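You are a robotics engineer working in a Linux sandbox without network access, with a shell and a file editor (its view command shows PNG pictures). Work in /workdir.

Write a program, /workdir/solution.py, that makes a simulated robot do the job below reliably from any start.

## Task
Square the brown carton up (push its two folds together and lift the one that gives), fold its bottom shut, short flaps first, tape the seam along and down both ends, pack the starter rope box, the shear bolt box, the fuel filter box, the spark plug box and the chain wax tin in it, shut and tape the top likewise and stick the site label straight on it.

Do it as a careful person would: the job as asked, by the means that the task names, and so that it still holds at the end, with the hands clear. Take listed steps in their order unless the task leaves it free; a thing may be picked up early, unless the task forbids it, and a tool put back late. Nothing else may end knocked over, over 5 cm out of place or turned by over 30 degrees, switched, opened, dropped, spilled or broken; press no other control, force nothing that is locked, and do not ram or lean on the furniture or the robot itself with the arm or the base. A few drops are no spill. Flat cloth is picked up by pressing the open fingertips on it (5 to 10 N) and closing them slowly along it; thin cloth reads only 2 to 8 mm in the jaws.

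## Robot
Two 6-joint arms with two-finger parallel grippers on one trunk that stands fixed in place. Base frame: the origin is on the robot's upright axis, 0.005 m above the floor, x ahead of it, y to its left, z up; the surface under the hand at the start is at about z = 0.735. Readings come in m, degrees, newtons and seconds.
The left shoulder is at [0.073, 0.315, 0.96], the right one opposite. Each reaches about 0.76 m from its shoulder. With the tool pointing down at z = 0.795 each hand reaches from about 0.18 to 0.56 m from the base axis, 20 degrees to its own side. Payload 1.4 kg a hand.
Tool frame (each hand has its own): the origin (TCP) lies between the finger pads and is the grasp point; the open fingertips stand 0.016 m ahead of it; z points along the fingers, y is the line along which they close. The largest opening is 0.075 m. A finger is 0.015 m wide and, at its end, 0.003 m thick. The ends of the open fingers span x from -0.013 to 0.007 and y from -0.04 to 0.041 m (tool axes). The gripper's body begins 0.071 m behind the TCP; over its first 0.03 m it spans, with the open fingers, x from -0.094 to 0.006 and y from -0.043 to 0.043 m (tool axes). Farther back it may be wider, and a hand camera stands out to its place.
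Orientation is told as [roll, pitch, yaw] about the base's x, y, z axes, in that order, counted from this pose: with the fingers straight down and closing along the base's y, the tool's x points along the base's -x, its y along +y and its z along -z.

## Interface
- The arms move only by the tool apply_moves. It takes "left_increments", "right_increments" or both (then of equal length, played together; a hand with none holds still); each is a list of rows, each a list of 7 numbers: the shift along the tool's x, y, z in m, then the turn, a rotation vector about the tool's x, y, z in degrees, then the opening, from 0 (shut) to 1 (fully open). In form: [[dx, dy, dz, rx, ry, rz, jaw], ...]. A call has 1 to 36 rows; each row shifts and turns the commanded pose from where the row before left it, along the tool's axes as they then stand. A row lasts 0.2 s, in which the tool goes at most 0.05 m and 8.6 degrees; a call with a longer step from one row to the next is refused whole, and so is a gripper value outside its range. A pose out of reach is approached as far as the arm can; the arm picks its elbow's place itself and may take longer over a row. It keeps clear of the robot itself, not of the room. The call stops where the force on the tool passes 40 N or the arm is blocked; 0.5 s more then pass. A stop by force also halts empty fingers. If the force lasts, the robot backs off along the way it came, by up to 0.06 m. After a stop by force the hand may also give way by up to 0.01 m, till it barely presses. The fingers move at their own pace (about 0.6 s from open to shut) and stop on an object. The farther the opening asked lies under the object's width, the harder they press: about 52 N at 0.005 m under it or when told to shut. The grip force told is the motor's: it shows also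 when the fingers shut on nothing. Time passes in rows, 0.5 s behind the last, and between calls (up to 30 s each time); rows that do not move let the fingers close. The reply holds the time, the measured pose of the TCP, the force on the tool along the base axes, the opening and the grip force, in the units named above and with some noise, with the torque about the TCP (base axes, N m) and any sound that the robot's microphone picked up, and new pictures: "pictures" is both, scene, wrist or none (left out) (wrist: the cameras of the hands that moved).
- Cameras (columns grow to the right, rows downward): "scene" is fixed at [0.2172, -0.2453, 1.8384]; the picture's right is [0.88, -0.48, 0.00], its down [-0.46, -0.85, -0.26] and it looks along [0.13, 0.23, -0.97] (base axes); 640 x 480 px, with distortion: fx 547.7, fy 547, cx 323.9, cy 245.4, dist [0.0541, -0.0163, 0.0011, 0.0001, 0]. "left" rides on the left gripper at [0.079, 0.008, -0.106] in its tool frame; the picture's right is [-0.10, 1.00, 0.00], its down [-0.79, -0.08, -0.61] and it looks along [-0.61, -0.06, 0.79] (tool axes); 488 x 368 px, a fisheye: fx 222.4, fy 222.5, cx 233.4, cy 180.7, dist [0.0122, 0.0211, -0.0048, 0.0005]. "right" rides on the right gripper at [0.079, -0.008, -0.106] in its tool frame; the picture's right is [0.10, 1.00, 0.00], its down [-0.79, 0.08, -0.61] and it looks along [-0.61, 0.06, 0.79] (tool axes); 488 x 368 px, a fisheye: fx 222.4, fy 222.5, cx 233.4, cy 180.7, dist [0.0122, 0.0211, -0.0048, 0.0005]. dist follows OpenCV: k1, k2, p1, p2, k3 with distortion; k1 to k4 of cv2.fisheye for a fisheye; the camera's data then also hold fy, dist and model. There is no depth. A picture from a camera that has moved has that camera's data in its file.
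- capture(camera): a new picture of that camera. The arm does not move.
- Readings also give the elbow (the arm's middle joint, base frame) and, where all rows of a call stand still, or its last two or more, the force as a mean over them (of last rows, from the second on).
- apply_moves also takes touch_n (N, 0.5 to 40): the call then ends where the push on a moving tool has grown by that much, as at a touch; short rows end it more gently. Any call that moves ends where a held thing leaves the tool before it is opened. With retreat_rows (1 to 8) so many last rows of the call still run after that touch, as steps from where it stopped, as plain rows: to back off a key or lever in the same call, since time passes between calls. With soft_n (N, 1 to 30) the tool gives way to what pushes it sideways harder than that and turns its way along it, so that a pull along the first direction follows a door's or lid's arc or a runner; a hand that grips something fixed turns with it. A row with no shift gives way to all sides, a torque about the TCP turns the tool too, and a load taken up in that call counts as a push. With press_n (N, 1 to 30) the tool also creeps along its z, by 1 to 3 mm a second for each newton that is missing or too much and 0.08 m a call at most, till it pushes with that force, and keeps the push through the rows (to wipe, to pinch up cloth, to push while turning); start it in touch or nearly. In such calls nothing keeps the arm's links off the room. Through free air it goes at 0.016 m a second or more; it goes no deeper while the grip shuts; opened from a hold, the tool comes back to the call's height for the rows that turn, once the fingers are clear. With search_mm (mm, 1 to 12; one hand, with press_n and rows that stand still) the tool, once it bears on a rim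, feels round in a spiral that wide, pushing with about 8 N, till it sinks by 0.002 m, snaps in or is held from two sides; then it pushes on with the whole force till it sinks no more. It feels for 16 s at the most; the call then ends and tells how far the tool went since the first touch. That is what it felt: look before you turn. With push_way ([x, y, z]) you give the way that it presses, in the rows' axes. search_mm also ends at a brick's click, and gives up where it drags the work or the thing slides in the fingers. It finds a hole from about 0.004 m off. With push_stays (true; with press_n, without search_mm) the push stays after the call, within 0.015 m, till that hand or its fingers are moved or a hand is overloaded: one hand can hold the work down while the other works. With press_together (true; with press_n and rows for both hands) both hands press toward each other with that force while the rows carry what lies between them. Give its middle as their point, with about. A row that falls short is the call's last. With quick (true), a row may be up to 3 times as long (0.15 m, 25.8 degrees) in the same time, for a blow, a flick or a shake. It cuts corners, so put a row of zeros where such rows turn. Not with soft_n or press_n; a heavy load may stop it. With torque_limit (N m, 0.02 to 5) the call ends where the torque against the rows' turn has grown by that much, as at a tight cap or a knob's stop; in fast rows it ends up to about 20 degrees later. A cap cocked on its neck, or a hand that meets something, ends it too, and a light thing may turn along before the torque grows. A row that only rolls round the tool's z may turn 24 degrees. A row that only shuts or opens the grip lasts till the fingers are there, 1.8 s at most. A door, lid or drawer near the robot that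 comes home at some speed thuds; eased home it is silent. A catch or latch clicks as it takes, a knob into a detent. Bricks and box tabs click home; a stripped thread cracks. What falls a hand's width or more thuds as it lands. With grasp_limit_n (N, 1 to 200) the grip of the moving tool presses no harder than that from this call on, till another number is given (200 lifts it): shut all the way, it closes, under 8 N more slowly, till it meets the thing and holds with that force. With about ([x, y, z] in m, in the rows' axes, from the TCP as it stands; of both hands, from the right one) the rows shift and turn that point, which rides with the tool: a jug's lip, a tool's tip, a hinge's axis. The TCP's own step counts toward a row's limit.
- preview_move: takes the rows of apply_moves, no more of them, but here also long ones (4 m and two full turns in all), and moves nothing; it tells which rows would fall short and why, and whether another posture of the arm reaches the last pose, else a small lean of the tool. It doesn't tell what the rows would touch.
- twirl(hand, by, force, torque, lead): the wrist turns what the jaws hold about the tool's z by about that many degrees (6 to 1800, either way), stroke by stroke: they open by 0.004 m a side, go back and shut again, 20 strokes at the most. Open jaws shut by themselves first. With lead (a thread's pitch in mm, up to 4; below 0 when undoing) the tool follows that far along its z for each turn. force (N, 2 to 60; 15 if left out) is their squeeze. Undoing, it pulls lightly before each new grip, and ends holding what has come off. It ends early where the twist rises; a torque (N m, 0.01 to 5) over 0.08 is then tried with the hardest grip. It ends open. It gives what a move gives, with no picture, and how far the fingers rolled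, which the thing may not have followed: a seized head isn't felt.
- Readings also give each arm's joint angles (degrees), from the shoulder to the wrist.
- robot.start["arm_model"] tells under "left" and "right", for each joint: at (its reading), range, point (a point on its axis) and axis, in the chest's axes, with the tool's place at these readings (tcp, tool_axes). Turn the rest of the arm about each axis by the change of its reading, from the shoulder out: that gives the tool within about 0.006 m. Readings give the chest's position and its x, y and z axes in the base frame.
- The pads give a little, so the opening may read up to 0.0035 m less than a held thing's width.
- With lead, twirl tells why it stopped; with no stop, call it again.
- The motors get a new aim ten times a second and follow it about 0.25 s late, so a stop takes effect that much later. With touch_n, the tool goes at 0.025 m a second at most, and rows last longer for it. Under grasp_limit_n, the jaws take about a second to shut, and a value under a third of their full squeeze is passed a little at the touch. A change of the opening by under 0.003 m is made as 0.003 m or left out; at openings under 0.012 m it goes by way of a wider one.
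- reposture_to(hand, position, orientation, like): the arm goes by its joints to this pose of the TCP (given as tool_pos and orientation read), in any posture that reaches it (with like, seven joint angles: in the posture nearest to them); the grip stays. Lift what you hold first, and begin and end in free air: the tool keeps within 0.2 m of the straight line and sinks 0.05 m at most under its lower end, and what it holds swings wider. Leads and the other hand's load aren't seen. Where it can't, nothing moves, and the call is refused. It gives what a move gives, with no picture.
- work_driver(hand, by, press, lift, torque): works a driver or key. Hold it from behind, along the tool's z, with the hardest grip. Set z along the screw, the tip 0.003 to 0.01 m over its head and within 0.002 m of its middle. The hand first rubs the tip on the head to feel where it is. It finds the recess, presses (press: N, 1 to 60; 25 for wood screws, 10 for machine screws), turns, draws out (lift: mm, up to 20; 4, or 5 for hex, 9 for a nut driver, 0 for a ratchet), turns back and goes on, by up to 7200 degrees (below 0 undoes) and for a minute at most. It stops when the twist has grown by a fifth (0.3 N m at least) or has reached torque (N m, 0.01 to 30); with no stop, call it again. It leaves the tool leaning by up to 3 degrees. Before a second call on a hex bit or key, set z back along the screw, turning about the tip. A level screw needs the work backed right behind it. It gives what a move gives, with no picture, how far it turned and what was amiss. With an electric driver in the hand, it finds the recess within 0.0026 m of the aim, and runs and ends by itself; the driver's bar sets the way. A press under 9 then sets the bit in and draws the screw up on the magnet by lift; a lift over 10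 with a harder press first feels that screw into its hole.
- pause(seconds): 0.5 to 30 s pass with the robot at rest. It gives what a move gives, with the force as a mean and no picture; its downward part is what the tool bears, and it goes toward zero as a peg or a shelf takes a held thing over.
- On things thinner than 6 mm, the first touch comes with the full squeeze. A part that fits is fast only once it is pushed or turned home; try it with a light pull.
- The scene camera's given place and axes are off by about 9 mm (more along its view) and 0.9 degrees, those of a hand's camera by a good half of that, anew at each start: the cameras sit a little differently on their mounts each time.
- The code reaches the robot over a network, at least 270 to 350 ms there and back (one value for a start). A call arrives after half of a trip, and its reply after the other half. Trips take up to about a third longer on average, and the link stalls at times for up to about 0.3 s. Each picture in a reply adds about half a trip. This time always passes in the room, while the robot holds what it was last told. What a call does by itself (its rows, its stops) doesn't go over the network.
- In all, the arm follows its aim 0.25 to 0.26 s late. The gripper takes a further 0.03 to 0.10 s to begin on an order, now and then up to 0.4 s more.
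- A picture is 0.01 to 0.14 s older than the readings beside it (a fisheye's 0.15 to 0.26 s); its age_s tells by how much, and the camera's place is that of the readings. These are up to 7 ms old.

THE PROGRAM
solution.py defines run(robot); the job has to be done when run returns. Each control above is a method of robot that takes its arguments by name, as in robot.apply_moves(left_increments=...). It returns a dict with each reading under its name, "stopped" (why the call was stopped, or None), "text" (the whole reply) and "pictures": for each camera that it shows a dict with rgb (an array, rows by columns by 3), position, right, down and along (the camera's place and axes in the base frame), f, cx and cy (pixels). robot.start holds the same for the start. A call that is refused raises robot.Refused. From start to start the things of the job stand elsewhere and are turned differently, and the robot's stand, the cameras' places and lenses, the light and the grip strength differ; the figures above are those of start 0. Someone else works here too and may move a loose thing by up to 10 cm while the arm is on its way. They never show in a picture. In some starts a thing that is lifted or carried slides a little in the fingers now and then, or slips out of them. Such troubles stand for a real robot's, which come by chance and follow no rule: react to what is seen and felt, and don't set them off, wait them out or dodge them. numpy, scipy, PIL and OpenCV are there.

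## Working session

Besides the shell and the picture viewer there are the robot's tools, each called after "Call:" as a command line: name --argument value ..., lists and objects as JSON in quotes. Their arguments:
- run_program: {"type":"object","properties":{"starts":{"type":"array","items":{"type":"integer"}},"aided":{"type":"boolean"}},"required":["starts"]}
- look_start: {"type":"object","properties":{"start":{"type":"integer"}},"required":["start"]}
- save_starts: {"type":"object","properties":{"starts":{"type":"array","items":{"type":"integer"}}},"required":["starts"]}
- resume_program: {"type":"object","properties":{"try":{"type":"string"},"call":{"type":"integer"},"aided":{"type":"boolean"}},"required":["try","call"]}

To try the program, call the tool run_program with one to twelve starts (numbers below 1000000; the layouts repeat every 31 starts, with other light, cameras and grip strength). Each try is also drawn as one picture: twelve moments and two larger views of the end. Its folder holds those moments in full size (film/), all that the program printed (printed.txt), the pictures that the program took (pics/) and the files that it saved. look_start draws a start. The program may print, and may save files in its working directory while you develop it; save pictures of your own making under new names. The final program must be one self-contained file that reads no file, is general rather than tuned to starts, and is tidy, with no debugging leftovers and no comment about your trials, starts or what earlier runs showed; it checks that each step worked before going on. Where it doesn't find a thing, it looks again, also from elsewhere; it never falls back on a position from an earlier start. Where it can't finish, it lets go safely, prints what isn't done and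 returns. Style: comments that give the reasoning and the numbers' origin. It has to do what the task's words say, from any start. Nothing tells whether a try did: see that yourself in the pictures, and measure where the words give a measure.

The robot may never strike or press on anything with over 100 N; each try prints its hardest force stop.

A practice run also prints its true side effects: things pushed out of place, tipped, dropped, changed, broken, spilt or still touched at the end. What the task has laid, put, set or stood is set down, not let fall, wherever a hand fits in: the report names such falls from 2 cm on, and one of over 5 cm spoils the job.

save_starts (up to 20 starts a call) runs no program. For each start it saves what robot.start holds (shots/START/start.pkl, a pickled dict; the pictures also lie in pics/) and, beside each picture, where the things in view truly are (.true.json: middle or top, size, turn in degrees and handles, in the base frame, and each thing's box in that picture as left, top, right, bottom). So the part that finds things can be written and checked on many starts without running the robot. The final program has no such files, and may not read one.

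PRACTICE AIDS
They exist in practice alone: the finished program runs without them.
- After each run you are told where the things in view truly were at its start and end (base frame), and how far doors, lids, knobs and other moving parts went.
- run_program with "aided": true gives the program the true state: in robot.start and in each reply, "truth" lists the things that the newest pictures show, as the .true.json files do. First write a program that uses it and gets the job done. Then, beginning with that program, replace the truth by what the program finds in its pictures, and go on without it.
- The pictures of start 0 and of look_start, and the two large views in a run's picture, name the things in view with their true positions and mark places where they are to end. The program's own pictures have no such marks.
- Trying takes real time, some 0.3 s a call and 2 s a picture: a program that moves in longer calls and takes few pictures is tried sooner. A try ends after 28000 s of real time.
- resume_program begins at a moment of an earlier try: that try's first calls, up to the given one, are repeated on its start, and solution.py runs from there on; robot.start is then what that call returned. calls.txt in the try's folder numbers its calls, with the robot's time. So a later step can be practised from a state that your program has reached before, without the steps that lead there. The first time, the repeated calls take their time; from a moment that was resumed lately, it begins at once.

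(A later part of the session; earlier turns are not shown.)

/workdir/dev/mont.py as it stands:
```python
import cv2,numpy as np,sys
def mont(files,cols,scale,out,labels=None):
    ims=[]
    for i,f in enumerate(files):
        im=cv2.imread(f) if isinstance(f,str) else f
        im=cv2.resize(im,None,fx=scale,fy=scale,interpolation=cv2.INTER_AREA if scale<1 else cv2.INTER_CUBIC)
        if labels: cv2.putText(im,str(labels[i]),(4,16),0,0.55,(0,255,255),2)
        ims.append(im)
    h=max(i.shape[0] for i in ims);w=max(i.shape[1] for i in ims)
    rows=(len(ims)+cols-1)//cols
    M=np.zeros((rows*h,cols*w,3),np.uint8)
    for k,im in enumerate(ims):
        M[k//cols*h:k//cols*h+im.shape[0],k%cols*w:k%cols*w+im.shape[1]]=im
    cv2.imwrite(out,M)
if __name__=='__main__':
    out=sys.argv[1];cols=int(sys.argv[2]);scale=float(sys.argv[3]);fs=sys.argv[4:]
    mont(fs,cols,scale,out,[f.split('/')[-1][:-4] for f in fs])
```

```bash
cd /workdir && cat src/i_squaring.py src/j_handling.py src/k_taping.py src/l_packing.py src/z_run.py
```

```text
# ---------------------------------------------------------------- squaring the carton up

# The carton lies on one long wall. Its left fold stays on the table; the right one rises. Shut
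# fingertips hardly slide on card or table, so they land first, push only then, and follow the card.
FLAT = LONG + SHORT + CARD
# As the tube goes over to the left it is slid to the right, so that it stays above where it lay.
SLIDE = 0.085
# A crease springs back by some 50 degrees: from 135 to about square. The stages give the corner's
# angle, the share of the slide, and how hard the right fold is pushed to the left and down.
SQUARING = [(40, 0, 6.5, 1.5), (55, 0, 4.5, 1.5), (70, 0, 3.5, 1.5), (85, 0.4, 3.5, 2), (100, 1, 3, 2),
            (107, 1, 3, 7), (120, 1, 2, 8), (137, 1, 1, 8), (137, 1, 1, 8), (120, 1, 0, 3), (100, 1, 0, 0)]


def diagonal(corner):
    """From the left fold's hinge to the right one's."""
    return np.array([LONG + SHORT * cos(corner), 0, SHORT * sin(corner)])


def left_fold(pose, corner=2):
    """A frame on the table under the lying carton's left fold, x to the right and y away."""
    return pose @ shift(-diagonal(corner)[0] / 2)


def off(aim, way, force=NO_FORCE):
    """An aim moved some way; it pushes only if a force is given."""
    return Aim(shift(*way) @ aim.pose, aim.gap, force, aim.at)


def touching(frame, place, attitude, point=FINGERTIP, force=NO_FORCE, gap=0.0):
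    """The aim that puts a point of the fingers at a place, all told in a frame."""
    return Aim(frame @ shift(*place - apply(attitude, point)) @ attitude, gap, frame[:3, :3] @ force,
               np.array(point))


def squaring_paths(frame, goal, corner, arm):
    """On the flat carton a push has a lever of only 3 mm to open it, and none at all if it bears on
    the card's outer edges. So each hand pokes its fold with one corner of its tips, tilted such that
    this is as high as the hinge when they stand on the table: 4 mm on the left, 9 mm on the right.
    The right hand is open, so that its other finger can bear down on the tube once it leans over."""
    stages = [(max(angle, corner), between(frame, goal, share), np.array([push, 0, press]))
              for angle, share, push, press in SQUARING]

    def stopping(pitch, lean):
        def at(there, x, z, force=NO_FORCE):
            return touching(there, [x, 0, z], hand(0 * Z, 103, pitch, lean), [0.006, -0.002, TIP], force)
        # The tips stand on the table while the wall is a ramp; later the hand draws back from it.
        x = -0.004 - CARD * sin(corner)
        return [at(frame, x, 0.08), *[at(frame, x, 0.003)] * 2,
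                *(at(there, x, 0.003, push[0] * (X - Z) / 2 - 2 * Z) if angle < 80 else
                  at(there, -0.007 - 0.0022 * max(angle - 100, 0), 0.012, push[0] * X * (angle < 110))
                  for angle, there, push in stages), at(goal, -0.04, 0.07)]

    def pushing(pitch, lean):
        gap = 0.017 / sin(lean) / cos(pitch)  # the upper tip is 17 mm higher than the lower one

        def at(there, angle, x, z=0.0, force=NO_FORCE):
            return touching(there, diagonal(angle) + [x, 0, CARD * (angle < AJAR) + z],
                            hand(0 * Z, 103, pitch, lean), [-0.009, -gap / 2, TIP], force, gap)
        return [at(frame, corner, 0.012, 0.08), at(frame, corner, 0.007 + 0.012 * (corner > AJAR)),
                at(frame, corner, -0.008 * (corner < AJAR)),
                *(at(there, angle, 0, 0, -push) for angle, there, push in stages),
                at(goal, 80, 0.03, 0.05)]

    if arm.side > 0:
        paths = [stopping(pitch, -44) for pitch in (20, 10, 30, 40)]
    else:
        paths = [pushing(*tilt) for tilt in ((32, 24), (34, 17), (29, 30))]
    return [(k / 1000, path) for k, path in enumerate(paths)]


def sliding_paths(start, end, arm):
    """A fingertip grips the card about three times as well as the table does."""
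    for pitch, out in itertools.product((20, 30, 40), (0.15, 0.11)):
        def on(frame, height, force=NO_FORCE):
            return touching(frame, [-out * arm.side, -0.03, 0.013 + height], hand(0 * Z, 90, pitch), force=force)
        drag = 1.2 * unit(change_of(start, end)[:3]) - 2 * Z
        yield (pitch - 20) / 1e4 + (0.15 - out) / 50, [
            on(start, 0.09), on(start, 0), on(start, 0, -2 * Z), on(end, 0, drag), on(end, 0), on(end, 0.07)]


def squaring_options(pose, arm):
    return squaring_paths(left_fold(pose), left_fold(pose) @ shift(SLIDE), 2, arm)


def place_to_square_up(bench):
    """Where the flat carton should lie for both hands to have room at its folds."""
    carton, blocks = bench.carton, bench.fixtures()
    rim = balls_on([block(*carton.boxes[0])])

    def room_at(pose):
        # The near flaps may hang over the table's edge, but not the walls.
        spare = min(distance_to(blocks, moved(pose, rim)), bench.on_table(moved(pose, rim)).min() + 0.06)
        for arm in bench.arms:
            if spare > 0:
                spare = min(spare, best_room(arm, squaring_options(pose, arm), blocks) - 0.003)
        return spare

    changes = itertools.product((0, -0.02, 0.02, -0.04, 0.04), (0, -0.025, -0.05, -0.075, -0.1, 0.025), (0, -8, 8))
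    return choose([(np.hypot(x, y) / 50 + abs(yaw) / 8000 + 0.004 * bool(x or y or yaw),
                    carton.pose @ placed(x, y, 0, yaw)) for x, y, yaw in changes], room_at,
                  "square the carton up")


def make_room(bench):
    """Put aside what lies round the carton, and slide it clear of the feeder and the gun."""
    carton = bench.carton
    for _ in range(4):
        pose = place_to_square_up(bench)
        keep_out = [block(-FLAT / 2, FLAT / 2, -0.3, 0.17, -1, 1, each) for each in (carton.pose, pose)]
        for arm in bench.arms:
            for aim in choose_path(arm, squaring_options(pose, arm), bench.fixtures(), "square the carton up"):
                keep_out += blocks_at(arm, aim)
        make_way(bench, keep_out)
        if np.allclose(pose, carton.pose):
            return
        bench.move(bench.both_reach_for(lambda arm: sliding_paths(carton.pose, pose, arm),
                                        "slide the carton"), speed=0.06)
        carton.pose = pose
        bench.find(carton, bench.look())


def break_open(bench, stop, poke):
    """Push the flat carton's folds together and lift the right one. The card first comes up as one
    stiff plate, and gives at 12 to 20 N. Tells whether it did."""
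    left, right = bench.arms
    way = bench.carton.pose[:3, :3]
    bench.move({arm: [arm.aim._replace(force=-3.5 * Z)] for arm in bench.arms})
    poke = off(poke, (right.pose - right.aim.pose)[2, 3] * Z, way @ [-2, 0, -1])
    bench.move({right: [poke]}, speed=0.02)

    def squeeze(*stages):
        """The left tips bear on the table, whose friction takes half the push."""
        bench.move({left: [stop._replace(force=way @ (force * (X - Z) / 2 - 2 * Z)) for _, force in stages],
                    right: [off(poke, way @ (fold - flat), -force * way @ unit(fold))
                            for fold, force in stages]}, speed=0.05)
        return norm(left.tip - right.tip)

    flat = diagonal(2)
    raised = unit(diagonal(36)) * norm(flat)
    rigid = squeeze((flat, 6), (raised, 7))
    gave = any(squeeze((raised, force)) < rigid - 0.008 for force in range(11, 27, 3))
    LOG('gave', gave, norm(bench.right.aim.force), STATE(bench))
    if not gave:
        squeeze((raised, 7), (flat, 6), (flat, 0))
    return gave


def square_up(bench):
    """Open the tube, and bend it so far past square that it springs back to square."""
    carton = bench.carton
    goal = left_fold(carton.pose, carton.corner) @ shift(SLIDE * (carton.corner < 45))
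    for _ in range(4):
        paths = bench.both_reach_for(
            lambda arm: squaring_paths(left_fold(carton.pose, carton.corner), goal, carton.corner, arm),
            "square the carton up")
        bench.move({arm: path[:2] for arm, path in paths.items()}, speed=0.06)
        if carton.corner > AJAR or break_open(bench, *(path[2] for path in paths.values())):
            bench.move({arm: path[2 + (carton.corner < AJAR):] for arm, path in paths.items()}, speed=0.06)
            carton.corner, carton.pose = 85, goal @ shift(diagonal(85)[0] / 2)
        else:
            bench.move({arm: path[1::-1] for arm, path in paths.items()}, speed=0.06)
        bench.find(carton, bench.look())
        if carton.corner > 77:
            return
    raise Failed("the carton does not stay square")


# ---------------------------------------------------------------- tipping and turning the carton

def ahead(pose):
    """A pose turned by quarter turns until its x points most nearly away from the robot."""
    return pose @ turn(Z, -90 * round(yaw_of(pose) / 90))


def tipping_paths(carton, goal, arm):
    """Two fingertips hold the carton by its side walls, nearer than its middle, so that its own
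    weight swings it over. It rolls as if on its far edge, which is meanwhile carried to the goal.
    The bare tube folds up again at the least push, but stands much the other way: so the right
    fingertip is put higher than the left one."""
    start = ahead(carton.pose)
    far, wide, _ = apply(inv(start) @ carton.pose, carton.faces).max((0, 1))
    middle, bare = carton.body[2, 3], wide > LONG / 2
    wide -= SHORT / 2 * abs(cos(carton.corner)) * bare
    for first, last, lean in itertools.product((60, 45, 30), (-18, -5, 10), (50, 56, 44)):
        def at(angle, lift, force, out=0.0):
            edge = shift(z=lift) @ between(start @ shift(far), goal @ shift(-middle),
                                           np.interp(angle, [8, 65], [0, 1]))
            tip = [-far - 0.03, arm.side * (wide + 0.002 + out), middle - arm.side * 0.007 * bare]
            return touching(edge, apply(turn(Y, angle), tip),
                            hand(0 * Z, 0, np.interp(angle, [0, 80], [first, last]), -arm.side * lean),
                            force=-arm.side * force * Y + 0.5 * Z * (lift > 0))
        yield (78 + last - first) / 1e4 + abs(lean - 50) / 3000, [
            at(0, 0.07, 0, 0.05), at(0, 0, 0, 0.02), at(0, 0, 0), at(0, 0, 11),
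            *(at(angle, 0.02, 11) for angle in np.linspace(8, 72, 7)),
            at(78, 0.002, 11), at(90, -0.001, 8), at(90, -0.001, 0), at(90, 0, 0, 0.03),
            at(90, 0.04, 0, 0.06)]


def tip_over(bench, goal):
    """Roll the carton a quarter turn away from the robot."""
    carton = bench.carton
    bench.move(bench.both_reach_for(lambda arm: tipping_paths(carton, goal, arm), "tip the carton"),
               speed=0.08)
    carton.tilt = turn(Y, 90) @ inv(ahead(carton.pose)) @ carton.pose @ carton.tilt
    carton.pose = goal
    if abs(carton.tilt[2, 2]) > 0.5:  # it stands: its ends are renamed so that +z is up
        if carton.tilt[2, 2] < 0:
            carton.tilt, carton.flaps = carton.tilt @ turn(Y, 180), np.roll(carton.flaps, 4)
            carton.corner, carton.taped = 180 - carton.corner, False
        carton.pose, carton.tilt = goal @ carton.tilt, np.eye(4)
    bench.find(carton)


def turning_paths(top, goal, arm):
    """One hand pinches an upright long flap and takes the carton's top to the goal."""
    for side, along, back, pitch in itertools.product((1, -1), (0, 0.03, -0.03), (0, 180), (25, 10, 40)):
        grasp = hand([along, side * (SHORT + CARD) / 2, 0.04], back, pitch)
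        carry = [Aim(between(top, goal, share) @ shift(z=0.004) @ grasp, 0) for share in np.linspace(0, 1, 7)]
        yield abs(along) / 20 + abs(pitch - 25) / 1e4, [
            Aim(top @ shift(z=0.09) @ grasp, 0.04), Aim(top @ grasp, 0.04), *carry,
            Aim(goal @ grasp, 0), *[Aim(goal @ grasp, 0.04)] * 3, Aim(goal @ shift(z=0.08) @ grasp, 0.04)]


def turn_to(bench, goal):
    """Bring the standing carton to a pose by one of its long flaps."""
    carton = bench.carton

    def plan():
        blocks = bench.obstacles(carton)
        options = [(cost + abs(wrap(yaw_of(goal) + half - yaw_of(carton.pose))) / 1e4, (arm, path))
                   for arm in bench.arms for half in (0, 180) for cost, path in
                   turning_paths(carton.top, goal @ placed(0, 0, carton.top[2, 3], half), arm)]
        arm, path = choose(options, lambda option: room(*option, blocks), "turn the carton")
        bench.stand_by(bench.other(arm), [each for aim in path for each in blocks_at(arm, aim)])
        return {arm: path}

    (arm, path), = bench.reach_for(carton, plan).items()
    bench.move({arm: path[:2]}, speed=0.08)
    bench.move({arm: [path[1]._replace(gap=0)]}, grasp_limit_n=30)
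    LOG('gap', arm.name, arm.gap)
    bench.move({arm: path[2:]}, speed=0.08)
    carton.pose = path[-2].pose @ inv(path[1].pose) @ carton.pose
    bench.find(carton, bench.look())


# ---------------------------------------------------------------- folding the flaps

def on_flap(top, arm, half, angle, force, pitch, yaw, out=0.0):
    """A fingertip 55 mm up the outer face of the flap on an arm's side, pushing square to it."""
    flap = top @ shift(y=arm.side * half) @ turn(X, arm.side * angle)
    tip = apply(flap, [0, arm.side * (CARD + out + 0.0075 * abs(cos(pitch + angle))), 0.054])
    return Aim(hand(tip, yaw_of(top) - arm.side * yaw, pitch), 0, -arm.side * force * flap[:3, 1])


def short_flap_paths(top, arm):
    """Bent right down into the carton, the short flaps spring back to level. The hands lean out
    so far that they clear each other."""
    for yaw in (88, 80):
        def at(angle, force, out=0.0):
            pitch = np.interp(angle, [30, 90, 140, 170], [40, 36, 23, 10])
            return on_flap(top @ shift(z=-CARD), arm, LONG / 2, angle, force, pitch, yaw, out)
        yield (88 - yaw) / 2000, [
            off(at(0, 0, 0.06), 0.05 * Z), at(0, 0, 0.02), at(0, 0),
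            *(at(angle, min(1 + angle / 12, 4.5)) for angle in range(10, 171, 20)),
            at(150, 1), at(125, 0), at(100, 0), at(75, 0), at(40, 0, 0.03), at(0, 0, 0.03)]


def long_flap_paths(top, arm):
    for yaw in (75, 90, 60):
        def at(angle, force, out=0.0):
            return on_flap(top, arm, SHORT / 2, angle, force, np.interp(angle, [45, 80], [40, 50]), yaw, out)
        yield abs(yaw - 75) / 5000, [
            off(at(0, 0, 0.06), 0.05 * Z), at(0, 0, 0.02), at(0, 0),
            *(at(angle, min(2 + angle / 6, 8)) for angle in range(10, 91, 10)), at(90, 10),
            at(75, 2), at(55, 0), at(40, 0, 0.03), at(0, 0, 0.05)]


def fold_short_flaps(bench):
    carton = bench.carton
    bench.move(bench.both_reach_for(lambda arm: short_flap_paths(ahead(carton.top), arm),
                                    "fold the short flaps"), speed=0.06)
    carton.flaps[[1, 3]] = 90
    bench.find(carton, bench.look())


def fold_long_flaps(bench):
    carton = bench.carton
    bench.move(bench.both_reach_for(lambda arm: long_flap_paths(ahead(carton.top), arm),
                                    "fold the long flaps"), speed=0.05)
    carton.flaps[[0, 2]] = 48
    bench.find(carton, bench.look())


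# ---------------------------------------------------------------- taping

TAB = 0.048  # the leaflet shows the tape about this far down each end


def gun_grasps(gun):
    """Across the handle, just behind the roll. Any more pitch would put the camera on the handle."""
    for pitch in (34, 28, 20, 10, 0):
        pose = gun.pose @ hand([-0.04 - 0.0012 * max(25 - pitch, 0), HANDLE_Y, -0.015], 0, pitch)
        yield (34 - pitch) / 3000, [Aim(shift(z=height) @ pose, 0.05) for height in (0.1, 0.05, 0)]


Stroke = namedtuple("Stroke", "start far_wall onto_top first_part along near_wall cut away")
# The gun's slant from the upright has to keep its side plate off the far edge, which a skew helps,
# and its blade and roll off the near one. With cost: the slants at both walls, and the skew.
GUN_TILTS = [((far - 12) / 1500 + (48 - near) / 2000, (far, near, skew))
             for far, skew in ((12, 8), (15, 11), (18, 14)) for near in (48, 43)]


def stroke_for(top, seat, far, near, skew):
    """The roller's way up the far wall, along the seam and down the near wall, where the gun is
    tilted until the blade bites. Pushing round a corner, it would slip back; so it goes free there."""
    def at(x, z, slant, yaw=0.0, push=(0, 0)):
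        attitude = turn(Z, yaw) @ turn(X, 90) @ turn(Z, slant - 90) @ inv(seat)
        return touching(top, [x, 0, z], attitude, apply(seat, ROLLER), [push[0], 0, push[1]], None)

    wall, level = LONG / 2 + CARD + ROLLER_RADIUS, CARD + ROLLER_RADIUS - 0.002
    return Stroke(
        [at(wall + 0.01, 0.07, 24, -skew), at(wall + 0.016, 0, far + 6, -skew),
         at(wall + 0.014, -TAB, far + 3, -skew), at(wall - 0.002, -TAB, far, -skew),
         *[at(wall - 0.002, -TAB, far, -skew, (-6.5, 0))] * 2],
        [at(wall - 0.002, -0.025, far + 1, -skew, (-6.5, 0)), at(wall - 0.002, -0.005, far + 5, -skew, (-6, 0)),
         at(wall, 0.006, far + 6, -skew / 2), at(wall, level + 0.012, 22)],
        [at(0.099, level + 0.012, 22), at(0.098, level, 22), *[at(0.098, level, 22, 0, (0, -5))] * 2],
        [at(0.055, level, 22, 0, (0, -10))],
        [at(-0.095, level, near, 0, (0, -10))],
        [at(-0.104, level, near, 0, (0, -8)), at(-0.104, level, near),
         at(-wall - 0.01, level + 0.004, near), at(-wall - 0.008, -0.01, near),
         at(-wall, -0.012, near, 0, (5, 0)), at(-wall, -TAB - 0.003, near, 0, (5, 0))],
        [at(-wall, -TAB - 0.003, 34, 0, (5, 0)), at(-wall - 0.005, -TAB - 0.007, 22, 0, (4, 0))],
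        [at(-wall - 0.005, -TAB, 22), at(-wall - 0.03, -TAB, 22), at(-wall - 0.03, 0.06, 22)])


def gun_tilt(bench, top, seat, blocks):
    return rate(GUN_TILTS, lambda tilt: room(bench.right, sum(stroke_for(top, seat, *tilt), []), blocks))


def shutting_paths(top):
    """The open fingers land on both long flaps and close as they press them down."""
    for yaw, pitch in itertools.product((-40, -30, -50), (40, 32, 48)):
        def at(angle, force, height=0.0):
            y, z = apply(turn(X, angle), [0, CARD, 0.06])[1:]
            gap = min((SHORT + 2 * y - 0.003) / cos(yaw), OPENING)
            return touching(top, [-0.04, 0, z + height - 0.003], hand(0 * Z, yaw, pitch), [0.006, 0, TIP], -force * Z, gap)
        yield (abs(yaw + 40) + abs(pitch - 40)) / 5000, [
            at(48, 0, 0.05), at(48, 0), *(at(angle, (angle - 48) / 4) for angle in range(55, 91, 7)), at(90, 17)]


def steadying_paths(top):
    """A fingertip bears on the taped part of the left flap."""
    for yaw, pitch in itertools.product((-75, -60, -90, -45), (38, 48, 28)):
        def at(height, force=0):
            return touching(top, [0.04, 0.045, CARD + height - 0.003], hand(0 * Z, yaw, pitch), [0.006, 0, TIP], -force * Z)
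        yield (abs(yaw + 75) + abs(pitch - 38)) / 5000, [off(at(0.05), 0.05 * top[:3, 1]), at(0.02), at(0), at(0, 12)]


def take_gun(bench):
    arm, gun = bench.right, bench.gun
    take(bench, arm, gun, lambda: choose_path(arm, gun_grasps(gun), bench.obstacles(gun), "take the tape gun"),
         0.022, 200)


def tape_seam(bench):
    left, right = bench.arms
    top, seat, blocks = ahead(bench.carton.top), right.load.seat, bench.obstacles(bench.carton)
    tilt = gun_tilt(bench, top, seat, blocks).option
    shut = choose_path(left, shutting_paths(top), blocks, "hold the flaps shut")
    steady = choose_path(left, steadying_paths(top), blocks, "hold the carton")

    def roll(part):
        heard = bench.move({right: getattr(stroke_for(top, seat, *tilt), part)}, speed=0.045)["heard"]
        LOG(part, heard, STATE(bench), TRUE())
        return heard

    bench.travel({left: shut[0], right: stroke_for(top, seat, *tilt).start[0]})
    bench.move({left: shut}, speed=0.05)
    top = shift(*left.miss[:2]) @ top
    roll("start") + roll("far_wall") + roll("onto_top")
    top = shift(z=right.miss[2]) @ top
    roll("first_part")
    bench.move({left: [off(shut[-1], 0 * Z), off(shut[-1], 0.03 * Z), off(shut[-1], 0.05 * Z + 0.1 * top[:3, 1]), steady[0]]})
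    roll("along")
    bench.move({left: steady}, speed=0.06)
    roll("near_wall") + roll("cut") + roll("away")
    bench.move({left: steady[::-1]})


def return_gun(bench):
    arm, gun = bench.right, bench.gun
    set_down(bench, arm, gun, lowering(gun.home, arm.load, 0.05))
    bench.find(gun, bench.look([arm]))


# ---------------------------------------------------------------- packing

# The short flaps sweep both ends of the carton, so everything goes lengthwise into its middle: the
# bolts on the rope at the far wall, the tin on the filter, the plug at the near wall. For each: its
# place across the carton, the height of its foot, and the lean that keeps the wedge of the fingers
# off what is beside them. A leaning box is set on one edge and settles as the jaws open.
SLOTS = {"starter rope box": (0.042, 0, 22), "shear bolt box": (0.044, 0.024, 21),
         "fuel filter box": (-0.012, 0, 5), "spark plug box": (-0.055, 0.006, -22),
         "chain wax tin": (-0.014, 0.038, -5)}
FLOOR = 2.5 * CARD  # two layers of flaps, the inner ones not quite flat


def crosswise(carton):
    """The carton's frame, turned so that its y points away from the robot."""
    return carton.pose @ turn(Z, 180 * (carton.pose[0, 1] < 0))


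def packing_paths(carton, good, load):
    """Down through the middle of the carton, and over to the thing's place only near the end."""
    across, foot, lean = SLOTS[good.name]
    foot += FLOOR + good.size[1] / 2 * abs(sin(lean))
    for half, along in itertools.product((0, 180), (0, -0.003, 0.003, -0.006, 0.006)):
        yield abs(along) / 2, [
            Aim(crosswise(carton) @ shift(along, across * share, foot + height) @ turn(X, lean * share)
                @ turn(Z, half) @ inv(load.seat), good.size[1] + 0.009)
            for height, share in ((0.205 - foot, 0), (0.11 - foot, 0), (0.03, 1), (0.008, 1), (0, 1))]


def packing_room(bench, arm, path, load):
    """The upright flaps give way, so the hand may brush them."""
    return min(room(arm, path, bench.fixtures(), load), room(arm, path, bench.carton.blocks(), load) + 0.005)


def pack(bench, good):
    arm, carton = bench.right if good.round else bench.left, bench.carton

    def best_for(load):
        return rate(packing_paths(carton, good, load), lambda path: packing_room(bench, arm, path, load))

    bench.stand_by(bench.other(arm), [block(-0.17, 0.17, -0.15, 0.15, 0, 1, carton.pose)])
    take_good(bench, arm, good, lambda load: best_for(load).score if abs(load.seat[1, 1]) > 0.999 else -1)
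    bench.travel({arm: Aim(best_for(arm.load).option[0].pose)})
    views = bench.look()
    gauge(arm, good, views)
    carton.refit(views)
    set_down(bench, arm, good, best_for(arm.load).option)
    good.height = FLOOR + SLOTS[good.name][1]
    good.refit(bench.look([arm]))
    LOG(G.seen.get(good.name))


def pack_all(bench):
    for good in bench.goods:
        pack(bench, good)


# ---------------------------------------------------------------- the job

STEPS = [("look round", Bench.survey),
         ("make room", make_room),
         ("square the carton up", square_up),
         ("tip", lambda b: tip_over(b, placed(.38, -.1, 0, -5))),
         ("short", fold_short_flaps),
         ("turn", lambda b: turn_to(b, placed(.435, -.11, 0, 4))),
         ("long", fold_long_flaps),
         ("gun", take_gun),
         ("tape", tape_seam)]


def run(robot):
    bench = Bench(robot)
    for name, step in STEPS:
        step(bench)
```

```bash
cd /workdir && cat dev/mk.py dev/hook.py 2>/dev/null; cat dev/env.py; cat dev/lg.sh; ls dev; cat /tmp/t4.py
```

```text
# mk.py [from=RUN_startS:STEP] [stop=K] [dbg=N] [x=extra.py]  -> solution.py (dev build)
import sys,glob,pickle
A=dict(a.split('=') for a in sys.argv[1:]);C={k:int(v) for k,v in A.items() if k in('stop','dbg','split')}
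if 'cams' in A: C['cams']=A['cams']
if 'from' in A:
    r,k=A['from'].split(':');r,s=r.split('_');d=glob.glob('/workdir/runs/%03d_start%s'%(int(r),s))[0];C['src']=d+'/state%02d.pkl'%int(k);C['first']=int(A.get('first',k))
    print('resume',d.split('/')[-1],pickle.load(open(C['src'],'rb'))[1]['n'])
s=''.join(open(f).read() for f in sorted(glob.glob('/workdir/src/*.py')))+'\nCFG=%r\n'%C+open('/workdir/dev/freeze.py').read()+open('/workdir/dev/hook.py').read()+(open(A['x']).read() if 'x' in A else '')
compile(s,'solution.py','exec');open('/workdir/solution.py','w').write(s)

# ======== dev hook
np.set_printoptions(precision=3,suppress=True,linewidth=220)
class G: n=0;t=0;b=None;f=None;truth={};seen={};views=[]
def LOG(*a):
    if G.f is None: G.f=open('log.txt','w')
    print(*['%.4g'%x if isinstance(x,float) else x for x in a],file=G.f,flush=True)
def TRUE():
    S=G.seen
    return ' '.join('%s=%d'%(''.join(w[0] for w in n.split()),t['now']) for n,t in sorted(S.items()) if 'now' in t and abs(t['now'])>2 and n not in('back wall','right wall'))+''.join(' %s=%s %d'%(n[:5],S[n]['centre'][:2],S[n]['yaw']) for n in ('brown carton',) if n in S)
def STATE(b,arms=None):
    return ' '.join('|%s e%s %.0fd F%s g%d'%(a.name[0],((apply(a.pose,a.aim.at)-apply(a.aim.pose,a.aim.at))*1e3).round().astype(int),norm(change_of(a.pose,a.aim.pose)[3:]),a.felt.round().astype(int),a.gap*1e3) for a in arms or b.arms)
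def DBG(tag,level=1):
    b=G.b
    if level<=CFG.get('dbg',1):
        r=_call(b,'apply_moves',**{a.name+'_increments':[[0]*6+[float(a.aim.gap/OPENING)]] for a in b.arms},pictures=CFG.get('cams','both'))
        for a in b.arms:
            if a.name in r['pictures']: View(r['pictures'][a.name],a,b.arms)
    LOG('  >',tag,'#%d t=%.0f'%(G.n,G.t),STATE(b),TRUE())
_call0=Rig.call
def _call(s,control,**k):
    G.n+=1
    r=_call0(s,control,**k);G.t=r['t']
    G.seen={t['name'].replace('brown carton ',''):t for t in r.get('truth',[])};G.truth.update(G.seen)
    odd={a:v for a,v in r.items() if not a.startswith(('left_','right_','chest','left joints','right joints','stopped ')) and a not in('t','text','truth','pictures','stops so far') and v}
    if 'scene' in (r.get('pictures') or {}): os.makedirs('views',exist_ok=True);pickle.dump(dict(r['pictures']['scene']),open('views/%03d_scene.pkl'%G.n,'wb'))
    if odd and list(odd)!=['heard'] or 'thud' in str(odd): LOG('  !! #%d'%G.n,odd,STATE(s))
    return r
Rig.call=_call
_move=Rig.move
def _mv(s,paths,speed=.12,rest=0,**k):
    n=CFG.get('split',0);L=max(map(len,paths.values()))
    if not n or speed>.2 or L<=n: return _move(s,paths,speed,rest,**k)
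    h=''
    for i in range(0,L,n):
        r=_move(s,{a:p[i:i+n] or p[-1:] for a,p in paths.items()},speed,rest*(i+n>=L),**k);h+=r['heard'];DBG('%d/%d'%(min(i+n,L),L))
    return dict(r,heard=h)
Rig.move=_mv
_vinit=View.__init__
def _vi(s,*a):
    _vinit(s,*a);s.n=G.n;os.makedirs('views',exist_ok=True)
    pickle.dump(dict(s.__dict__,arm=s.arm.name,states={a.name:x for a,x in s.states.items()}),open('views/%03d_%s.pkl'%(G.n,s.arm.name),'wb'))
View.__init__=_vi
_acc=Thing.accept
def _ac(s,f):
    old=s.pose;r=_acc(s,f)
    if G.n>18 or not r: LOG('  fit #%d'%G.n,s.name,'' if r else 'NO',f.values[:2],np.round(f.values[2:]).astype(int),'m%.2f %d'%(f.match,f.shown),'' if old is None else 'd%s'%np.round(np.r_[(f.values[:2]-old[:2,3])*1e3,wrap(f.values[2]-yaw_of(old))]).astype(int),TRUE() if s.name=='carton' else '')
    return r
Thing.accept=_ac
_finit=Failed.__init__
def _fi(s,*a): _finit(s,*a);LOG('  FAILED #%d'%G.n,*a)
Failed.__init__=_fi
def run(robot):
    import traceback
    first=0;src=CFG.get('src')
    if src:
        class R0: start=pickle.load(open('/workdir/shots/0/start.pkl','rb'))
        b=Bench(R0);b.robot=robot;m=thaw(b,src);G.n=m['n'];first=CFG['first'];G.truth=m.get('truth',{})
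    else: b=Bench(robot)
    G.b=b
    try:
        for k,(name,step) in enumerate(STEPS):
            if k<first: continue
            freeze(b,'state%02d.pkl'%k,n=G.n,truth=G.truth)
            if k>=CFG.get('stop',99): break
            LOG('== %d %s #%d t=%.0f'%(k,name,G.n,G.t));step(b)
        else: freeze(b,'state%02d.pkl'%(k+1),n=G.n,truth=G.truth)
        if 'extra' in globals(): extra(b);freeze(b,'state99.pkl',n=G.n,truth=G.truth)
        LOG('== END #%d t=%.0f'%(G.n,G.t))
    except Exception as e:
        LOG(traceback.format_exc() if not isinstance(e,Failed) else ' <- '.join('%s:%d'%(x.name,x.lineno) for x in traceback.extract_tb(e.__traceback__)[::-1]));freeze(b,'fail.pkl',n=G.n,truth=G.truth);print('FAIL',e)
        CFG['dbg']=9;DBG('fail')
def peek(b,arm,P,ways):
    for yaw,pitch,d in ways:
        aim=Aim(hand(P,yaw,pitch)@turn(Y,-20)@shift(z=-d)@turn(Y,20)@shift(*FINGERTIP-arm.mount[:3,3]),0)
        if room(arm,[aim],b.obstacles()+b.other_arm(arm))>.005: b.travel({arm:aim});b.look([arm]);LOG('peek',G.n,yaw,pitch,d);return
    LOG('no peek')
# exec'd by offline scripts: loads src + helpers
import sys,glob,pickle,time,os,json
sys.path.insert(0,'/workdir/dev')
for _f in sorted(glob.glob('/workdir/src/*.py')): exec(compile(open(_f).read(),_f,'exec'))
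from tr import truth,start
from mont import mont
np.set_printoptions(precision=3,suppress=True,linewidth=200)
def load_survey(s,cal=True):
    d=glob.glob('/workdir/runs/042_start%d'%s)[0];st,A=pickle.load(open(d+'/survey.pkl','rb'));arms={}
    for n,a in A.items():
        arms[n]=Arm(n,start(s));arms[n].__dict__.update({k:x for k,x in a.items() if k!='shoulder'})
    views=[]
    for x in st:
        v=View.__new__(View);v.__dict__.update(x);v.arm=arms[x['arm']];v.states={arms[n]:q for n,q in x['states'].items()};views.append(v)
    arms=list(arms.values())
    if cal:
        for a,(z,m,sh,cl) in zip(arms,pickle.load(open(d+'/cal.pkl','rb'))): a.zero_error=z;a.mount=m;a.shoulder=shift(*sh-.74*Z);a.cloud=cl-.74*Z
    for v in views: v.place()
    for a in arms: a.grey=balance([v for v in views if v.arm is a])
    return views,arms,d
def drawpoly(im,v,P,col,k=1,closed=True):
    P=np.asarray(P,float);Q=np.vstack([np.linspace(a,b,8) for a,b in zip(P,np.roll(P,-1,0))]);uv=v.pixels(apply(inv(v.pose),Q))
    cv2.polylines(im,[np.int32(((uv+.5)*k-.5)*16)],True,col,1,cv2.LINE_AA,4)
def big(v,k): return cv2.resize(v.rgb[...,::-1],None,fx=k,fy=k,interpolation=cv2.INTER_CUBIC)

def outline(im,v,faces,col=(255,0,255)):
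    cv2.drawContours(im,cv2.findContours(silhouette(v,faces),cv2.RETR_LIST,cv2.CHAIN_APPROX_NONE)[0],-1,col,1)
class FakeRobot:
    class Refused(Exception): pass
    def __init__(s,n): s.start=start(n)
def replay_survey(s):
    views,arms,d=load_survey(s,False);b=Bench(FakeRobot(s));b.left,b.right=b.arms=arms;it=iter(views)
    for v in views:v.maps={}
    b.swing=lambda *a,**k:None;b.look=lambda *a:[next(it),next(it)]
    b.survey();del b.swing,b.look;return b,views
def fake_bench(s):
    f='/workdir/dev/benches/%d.pkl'%s
    if os.path.exists(f):
        b=Bench(FakeRobot(s));thaw(b,f);return b
    b=Bench(FakeRobot(s));T=truth(s);z0=[t for t in T.values() if 'box' in t['name']][0]['foot_top_z'][0]
    for a in b.arms: a.shoulder=Chain(a.side,z0).shoulder;a.aim=Aim(a.links(SURVEY[-1])[-1],0);a.gap=0
    I=T['brown carton inside'];b.carton.pose=placed(*I['top'][:2],0,I['yaw'])@shift(.075,.045)
    for t in b.things[2:]:
        n=[k for k in T if k.endswith(t.name)]
        if n: t.pose=placed(*T[n[0]]['centre'][:2],t.height,T[n[0]]['yaw']+90*(t is b.label))
    return b
exec(open('/workdir/dev/freeze.py').read())
def LOG(*a): pass
def DBG(*a): pass
def STATE(*a): return ""
CFG={}
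def dry(b,verbose=False):
    "make a bench run without a robot: moves succeed at once, things are where expected"
    b.rows=0
    def call(control,**k):
        b.rows+=max([len(v) for n,v in k.items() if n.endswith('increments')]+[0])+4
        for a in b.arms:
            q=a.joints_for(shift(*.02*unit(a.aim.force)*(norm(a.aim.force)>18))@a.aim.pose)[0];a.read_joints=q-a.zero_error-a.strain(q,a.aim)[1]
            if a.aim.gap>0 or not a.load.blocks: a.gap=a.aim.gap
            if 'grasp_limit_n' in k and a.name+'_increments' in k:
                t=min([t for t in b.things if t.pose is not None],key=lambda t:distance_to(t.blocks(),np.r_[a.tip,0][None]));a.gap=t.size[1] if isinstance(t,Good) else .022 if t is b.gun else .003
        return {'stopped':None,'heard':'rip snap'}
    b.call=call;b.look=lambda *a:[None]
    for t in b.things: t.refit=lambda *a,**k:True
    return b
def load_views(run,*ns,state=None):
    d=glob.glob('/workdir/runs/%03d_start%s'%tuple(map(int,run.split('_'))))[0];b=Bench(FakeRobot(0));thaw(b,d+'/'+state+'.pkl' if state else sorted(glob.glob(d+'/state*.pkl'))[-1]);arms={a.name:a for a in b.arms};out=[]
    for n in ns:
        for f in sorted(glob.glob(d+'/views/%03d_[lr]*.pkl'%n)):
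            x=pickle.load(open(f,'rb'));v=View.__new__(View);v.__dict__.update(x);v.arm=arms[x['arm']];v.states={arms[k]:q for k,q in x['states'].items()};v.place();out.append(v)
    return b,out
def topview(b,extra=(),k=330):
    im=np.full((int(.95*k),int(1.6*k),3),40,np.uint8)
    def px(P): P=np.asarray(P);return np.int32(np.c_[(.85-P[:,1])*k,(.95-P[:,0])*k])
    def hull(bl): return cv2.convexHull(px(apply(bl[0],np.array(list(itertools.product((-1,1),repeat=3)))*bl[1])))
    if b.table is not None: cv2.fillPoly(im,[px(apply(b.table,TABLE_TOP[0]))],(110,110,110))
    C=dict(white=(230,230,230),card=(100,150,190),gun=(60,60,220),blue=(255,80,0),red=(0,0,255),green=(0,200,0),yellow=(0,230,230),orange=(0,130,255))
    for t in b.things:
        for bl in t.blocks(): cv2.fillPoly(im,[hull(bl)],C[t.colour])
    for bl in list(extra)+CHEST: cv2.polylines(im,[hull(bl)],True,(255,0,255),1)
    return im
def state(run,k):
    d=glob.glob('/workdir/runs/%03d_start%s'%tuple(map(int,run.split('_'))))[0];b=Bench(FakeRobot(0));thaw(b,d+('/state%02d.pkl'%k if k!='f' else '/fail.pkl'));return b
def watch(b):
    "dry bench that prints the least distance between the arms in two-handed moves"
    m=b.move
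    def mv(paths,speed=.12,**k):
        if speed<.2 and max(map(len,paths.values()))>1:
            P={a:paths.get(a,[a.aim]) for a in b.arms};n=max(map(len,P.values()));d=[]
            for i in range(n):
                l,r=(P[a][min(i,len(P[a])-1)] for a in b.arms);A,B=(arm_balls(a.links(a.joints_for(x.pose)[0]),x.gap or 0,a.load) for a,x in zip(b.arms,(l,r)))
                d.append((norm(A[:,None,:3]-B[:,:3])-A[:,3:]-B[:,3]).min())
            if min(d)<.03: print('   arms apart',np.round(np.array(d)*1e3).astype(int))
        return m(paths,speed,**k)
    b.move=mv;return b
cat $(/workdir/dev/last.sh)/log.txt | sed -E 's/ p\[[^]]*\]//g; s/ g0.000//g; s/ [a-z][bt]f=0//g; s/\[ +/[/g; s/  +/ /g'
b.sh
benches
cal
cam.py
dry.py
e1.py
e10.py
e11.py
e12.py
e13.py
e14.py
e15.py
e16.py
e17.py
e18.py
e19.py
e2.py
e20.py
e21.py
e22.py
e23.py
e24.py
e3.py
e4.py
e5.py
e6.py
e7.py
e8.py
e9.py
env.py
freeze.py
hook.py
kfit.py
last.sh
lay.py
lg.sh
lib0.py
lib1.py
lp.sh
mk.py
mont.py
ov.py
sm.py
sub.py
tr.py
vw.py
x_a.py
x_b.py
x_grip.py
x_gun.py
x_mu.py
x_poke.py
x_self.py
x_survey.py
exec(open('/workdir/dev/env.py').read())
b=watch(dry(state(sys.argv[1],int(sys.argv[2]))))
for n,f in STEPS[int(sys.argv[2]):]:
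    t=time.time();f(b);print(n,b.rows,round(time.time()-t,1),b.carton.pose[:2,3],yaw_of(b.carton.pose).round())
```

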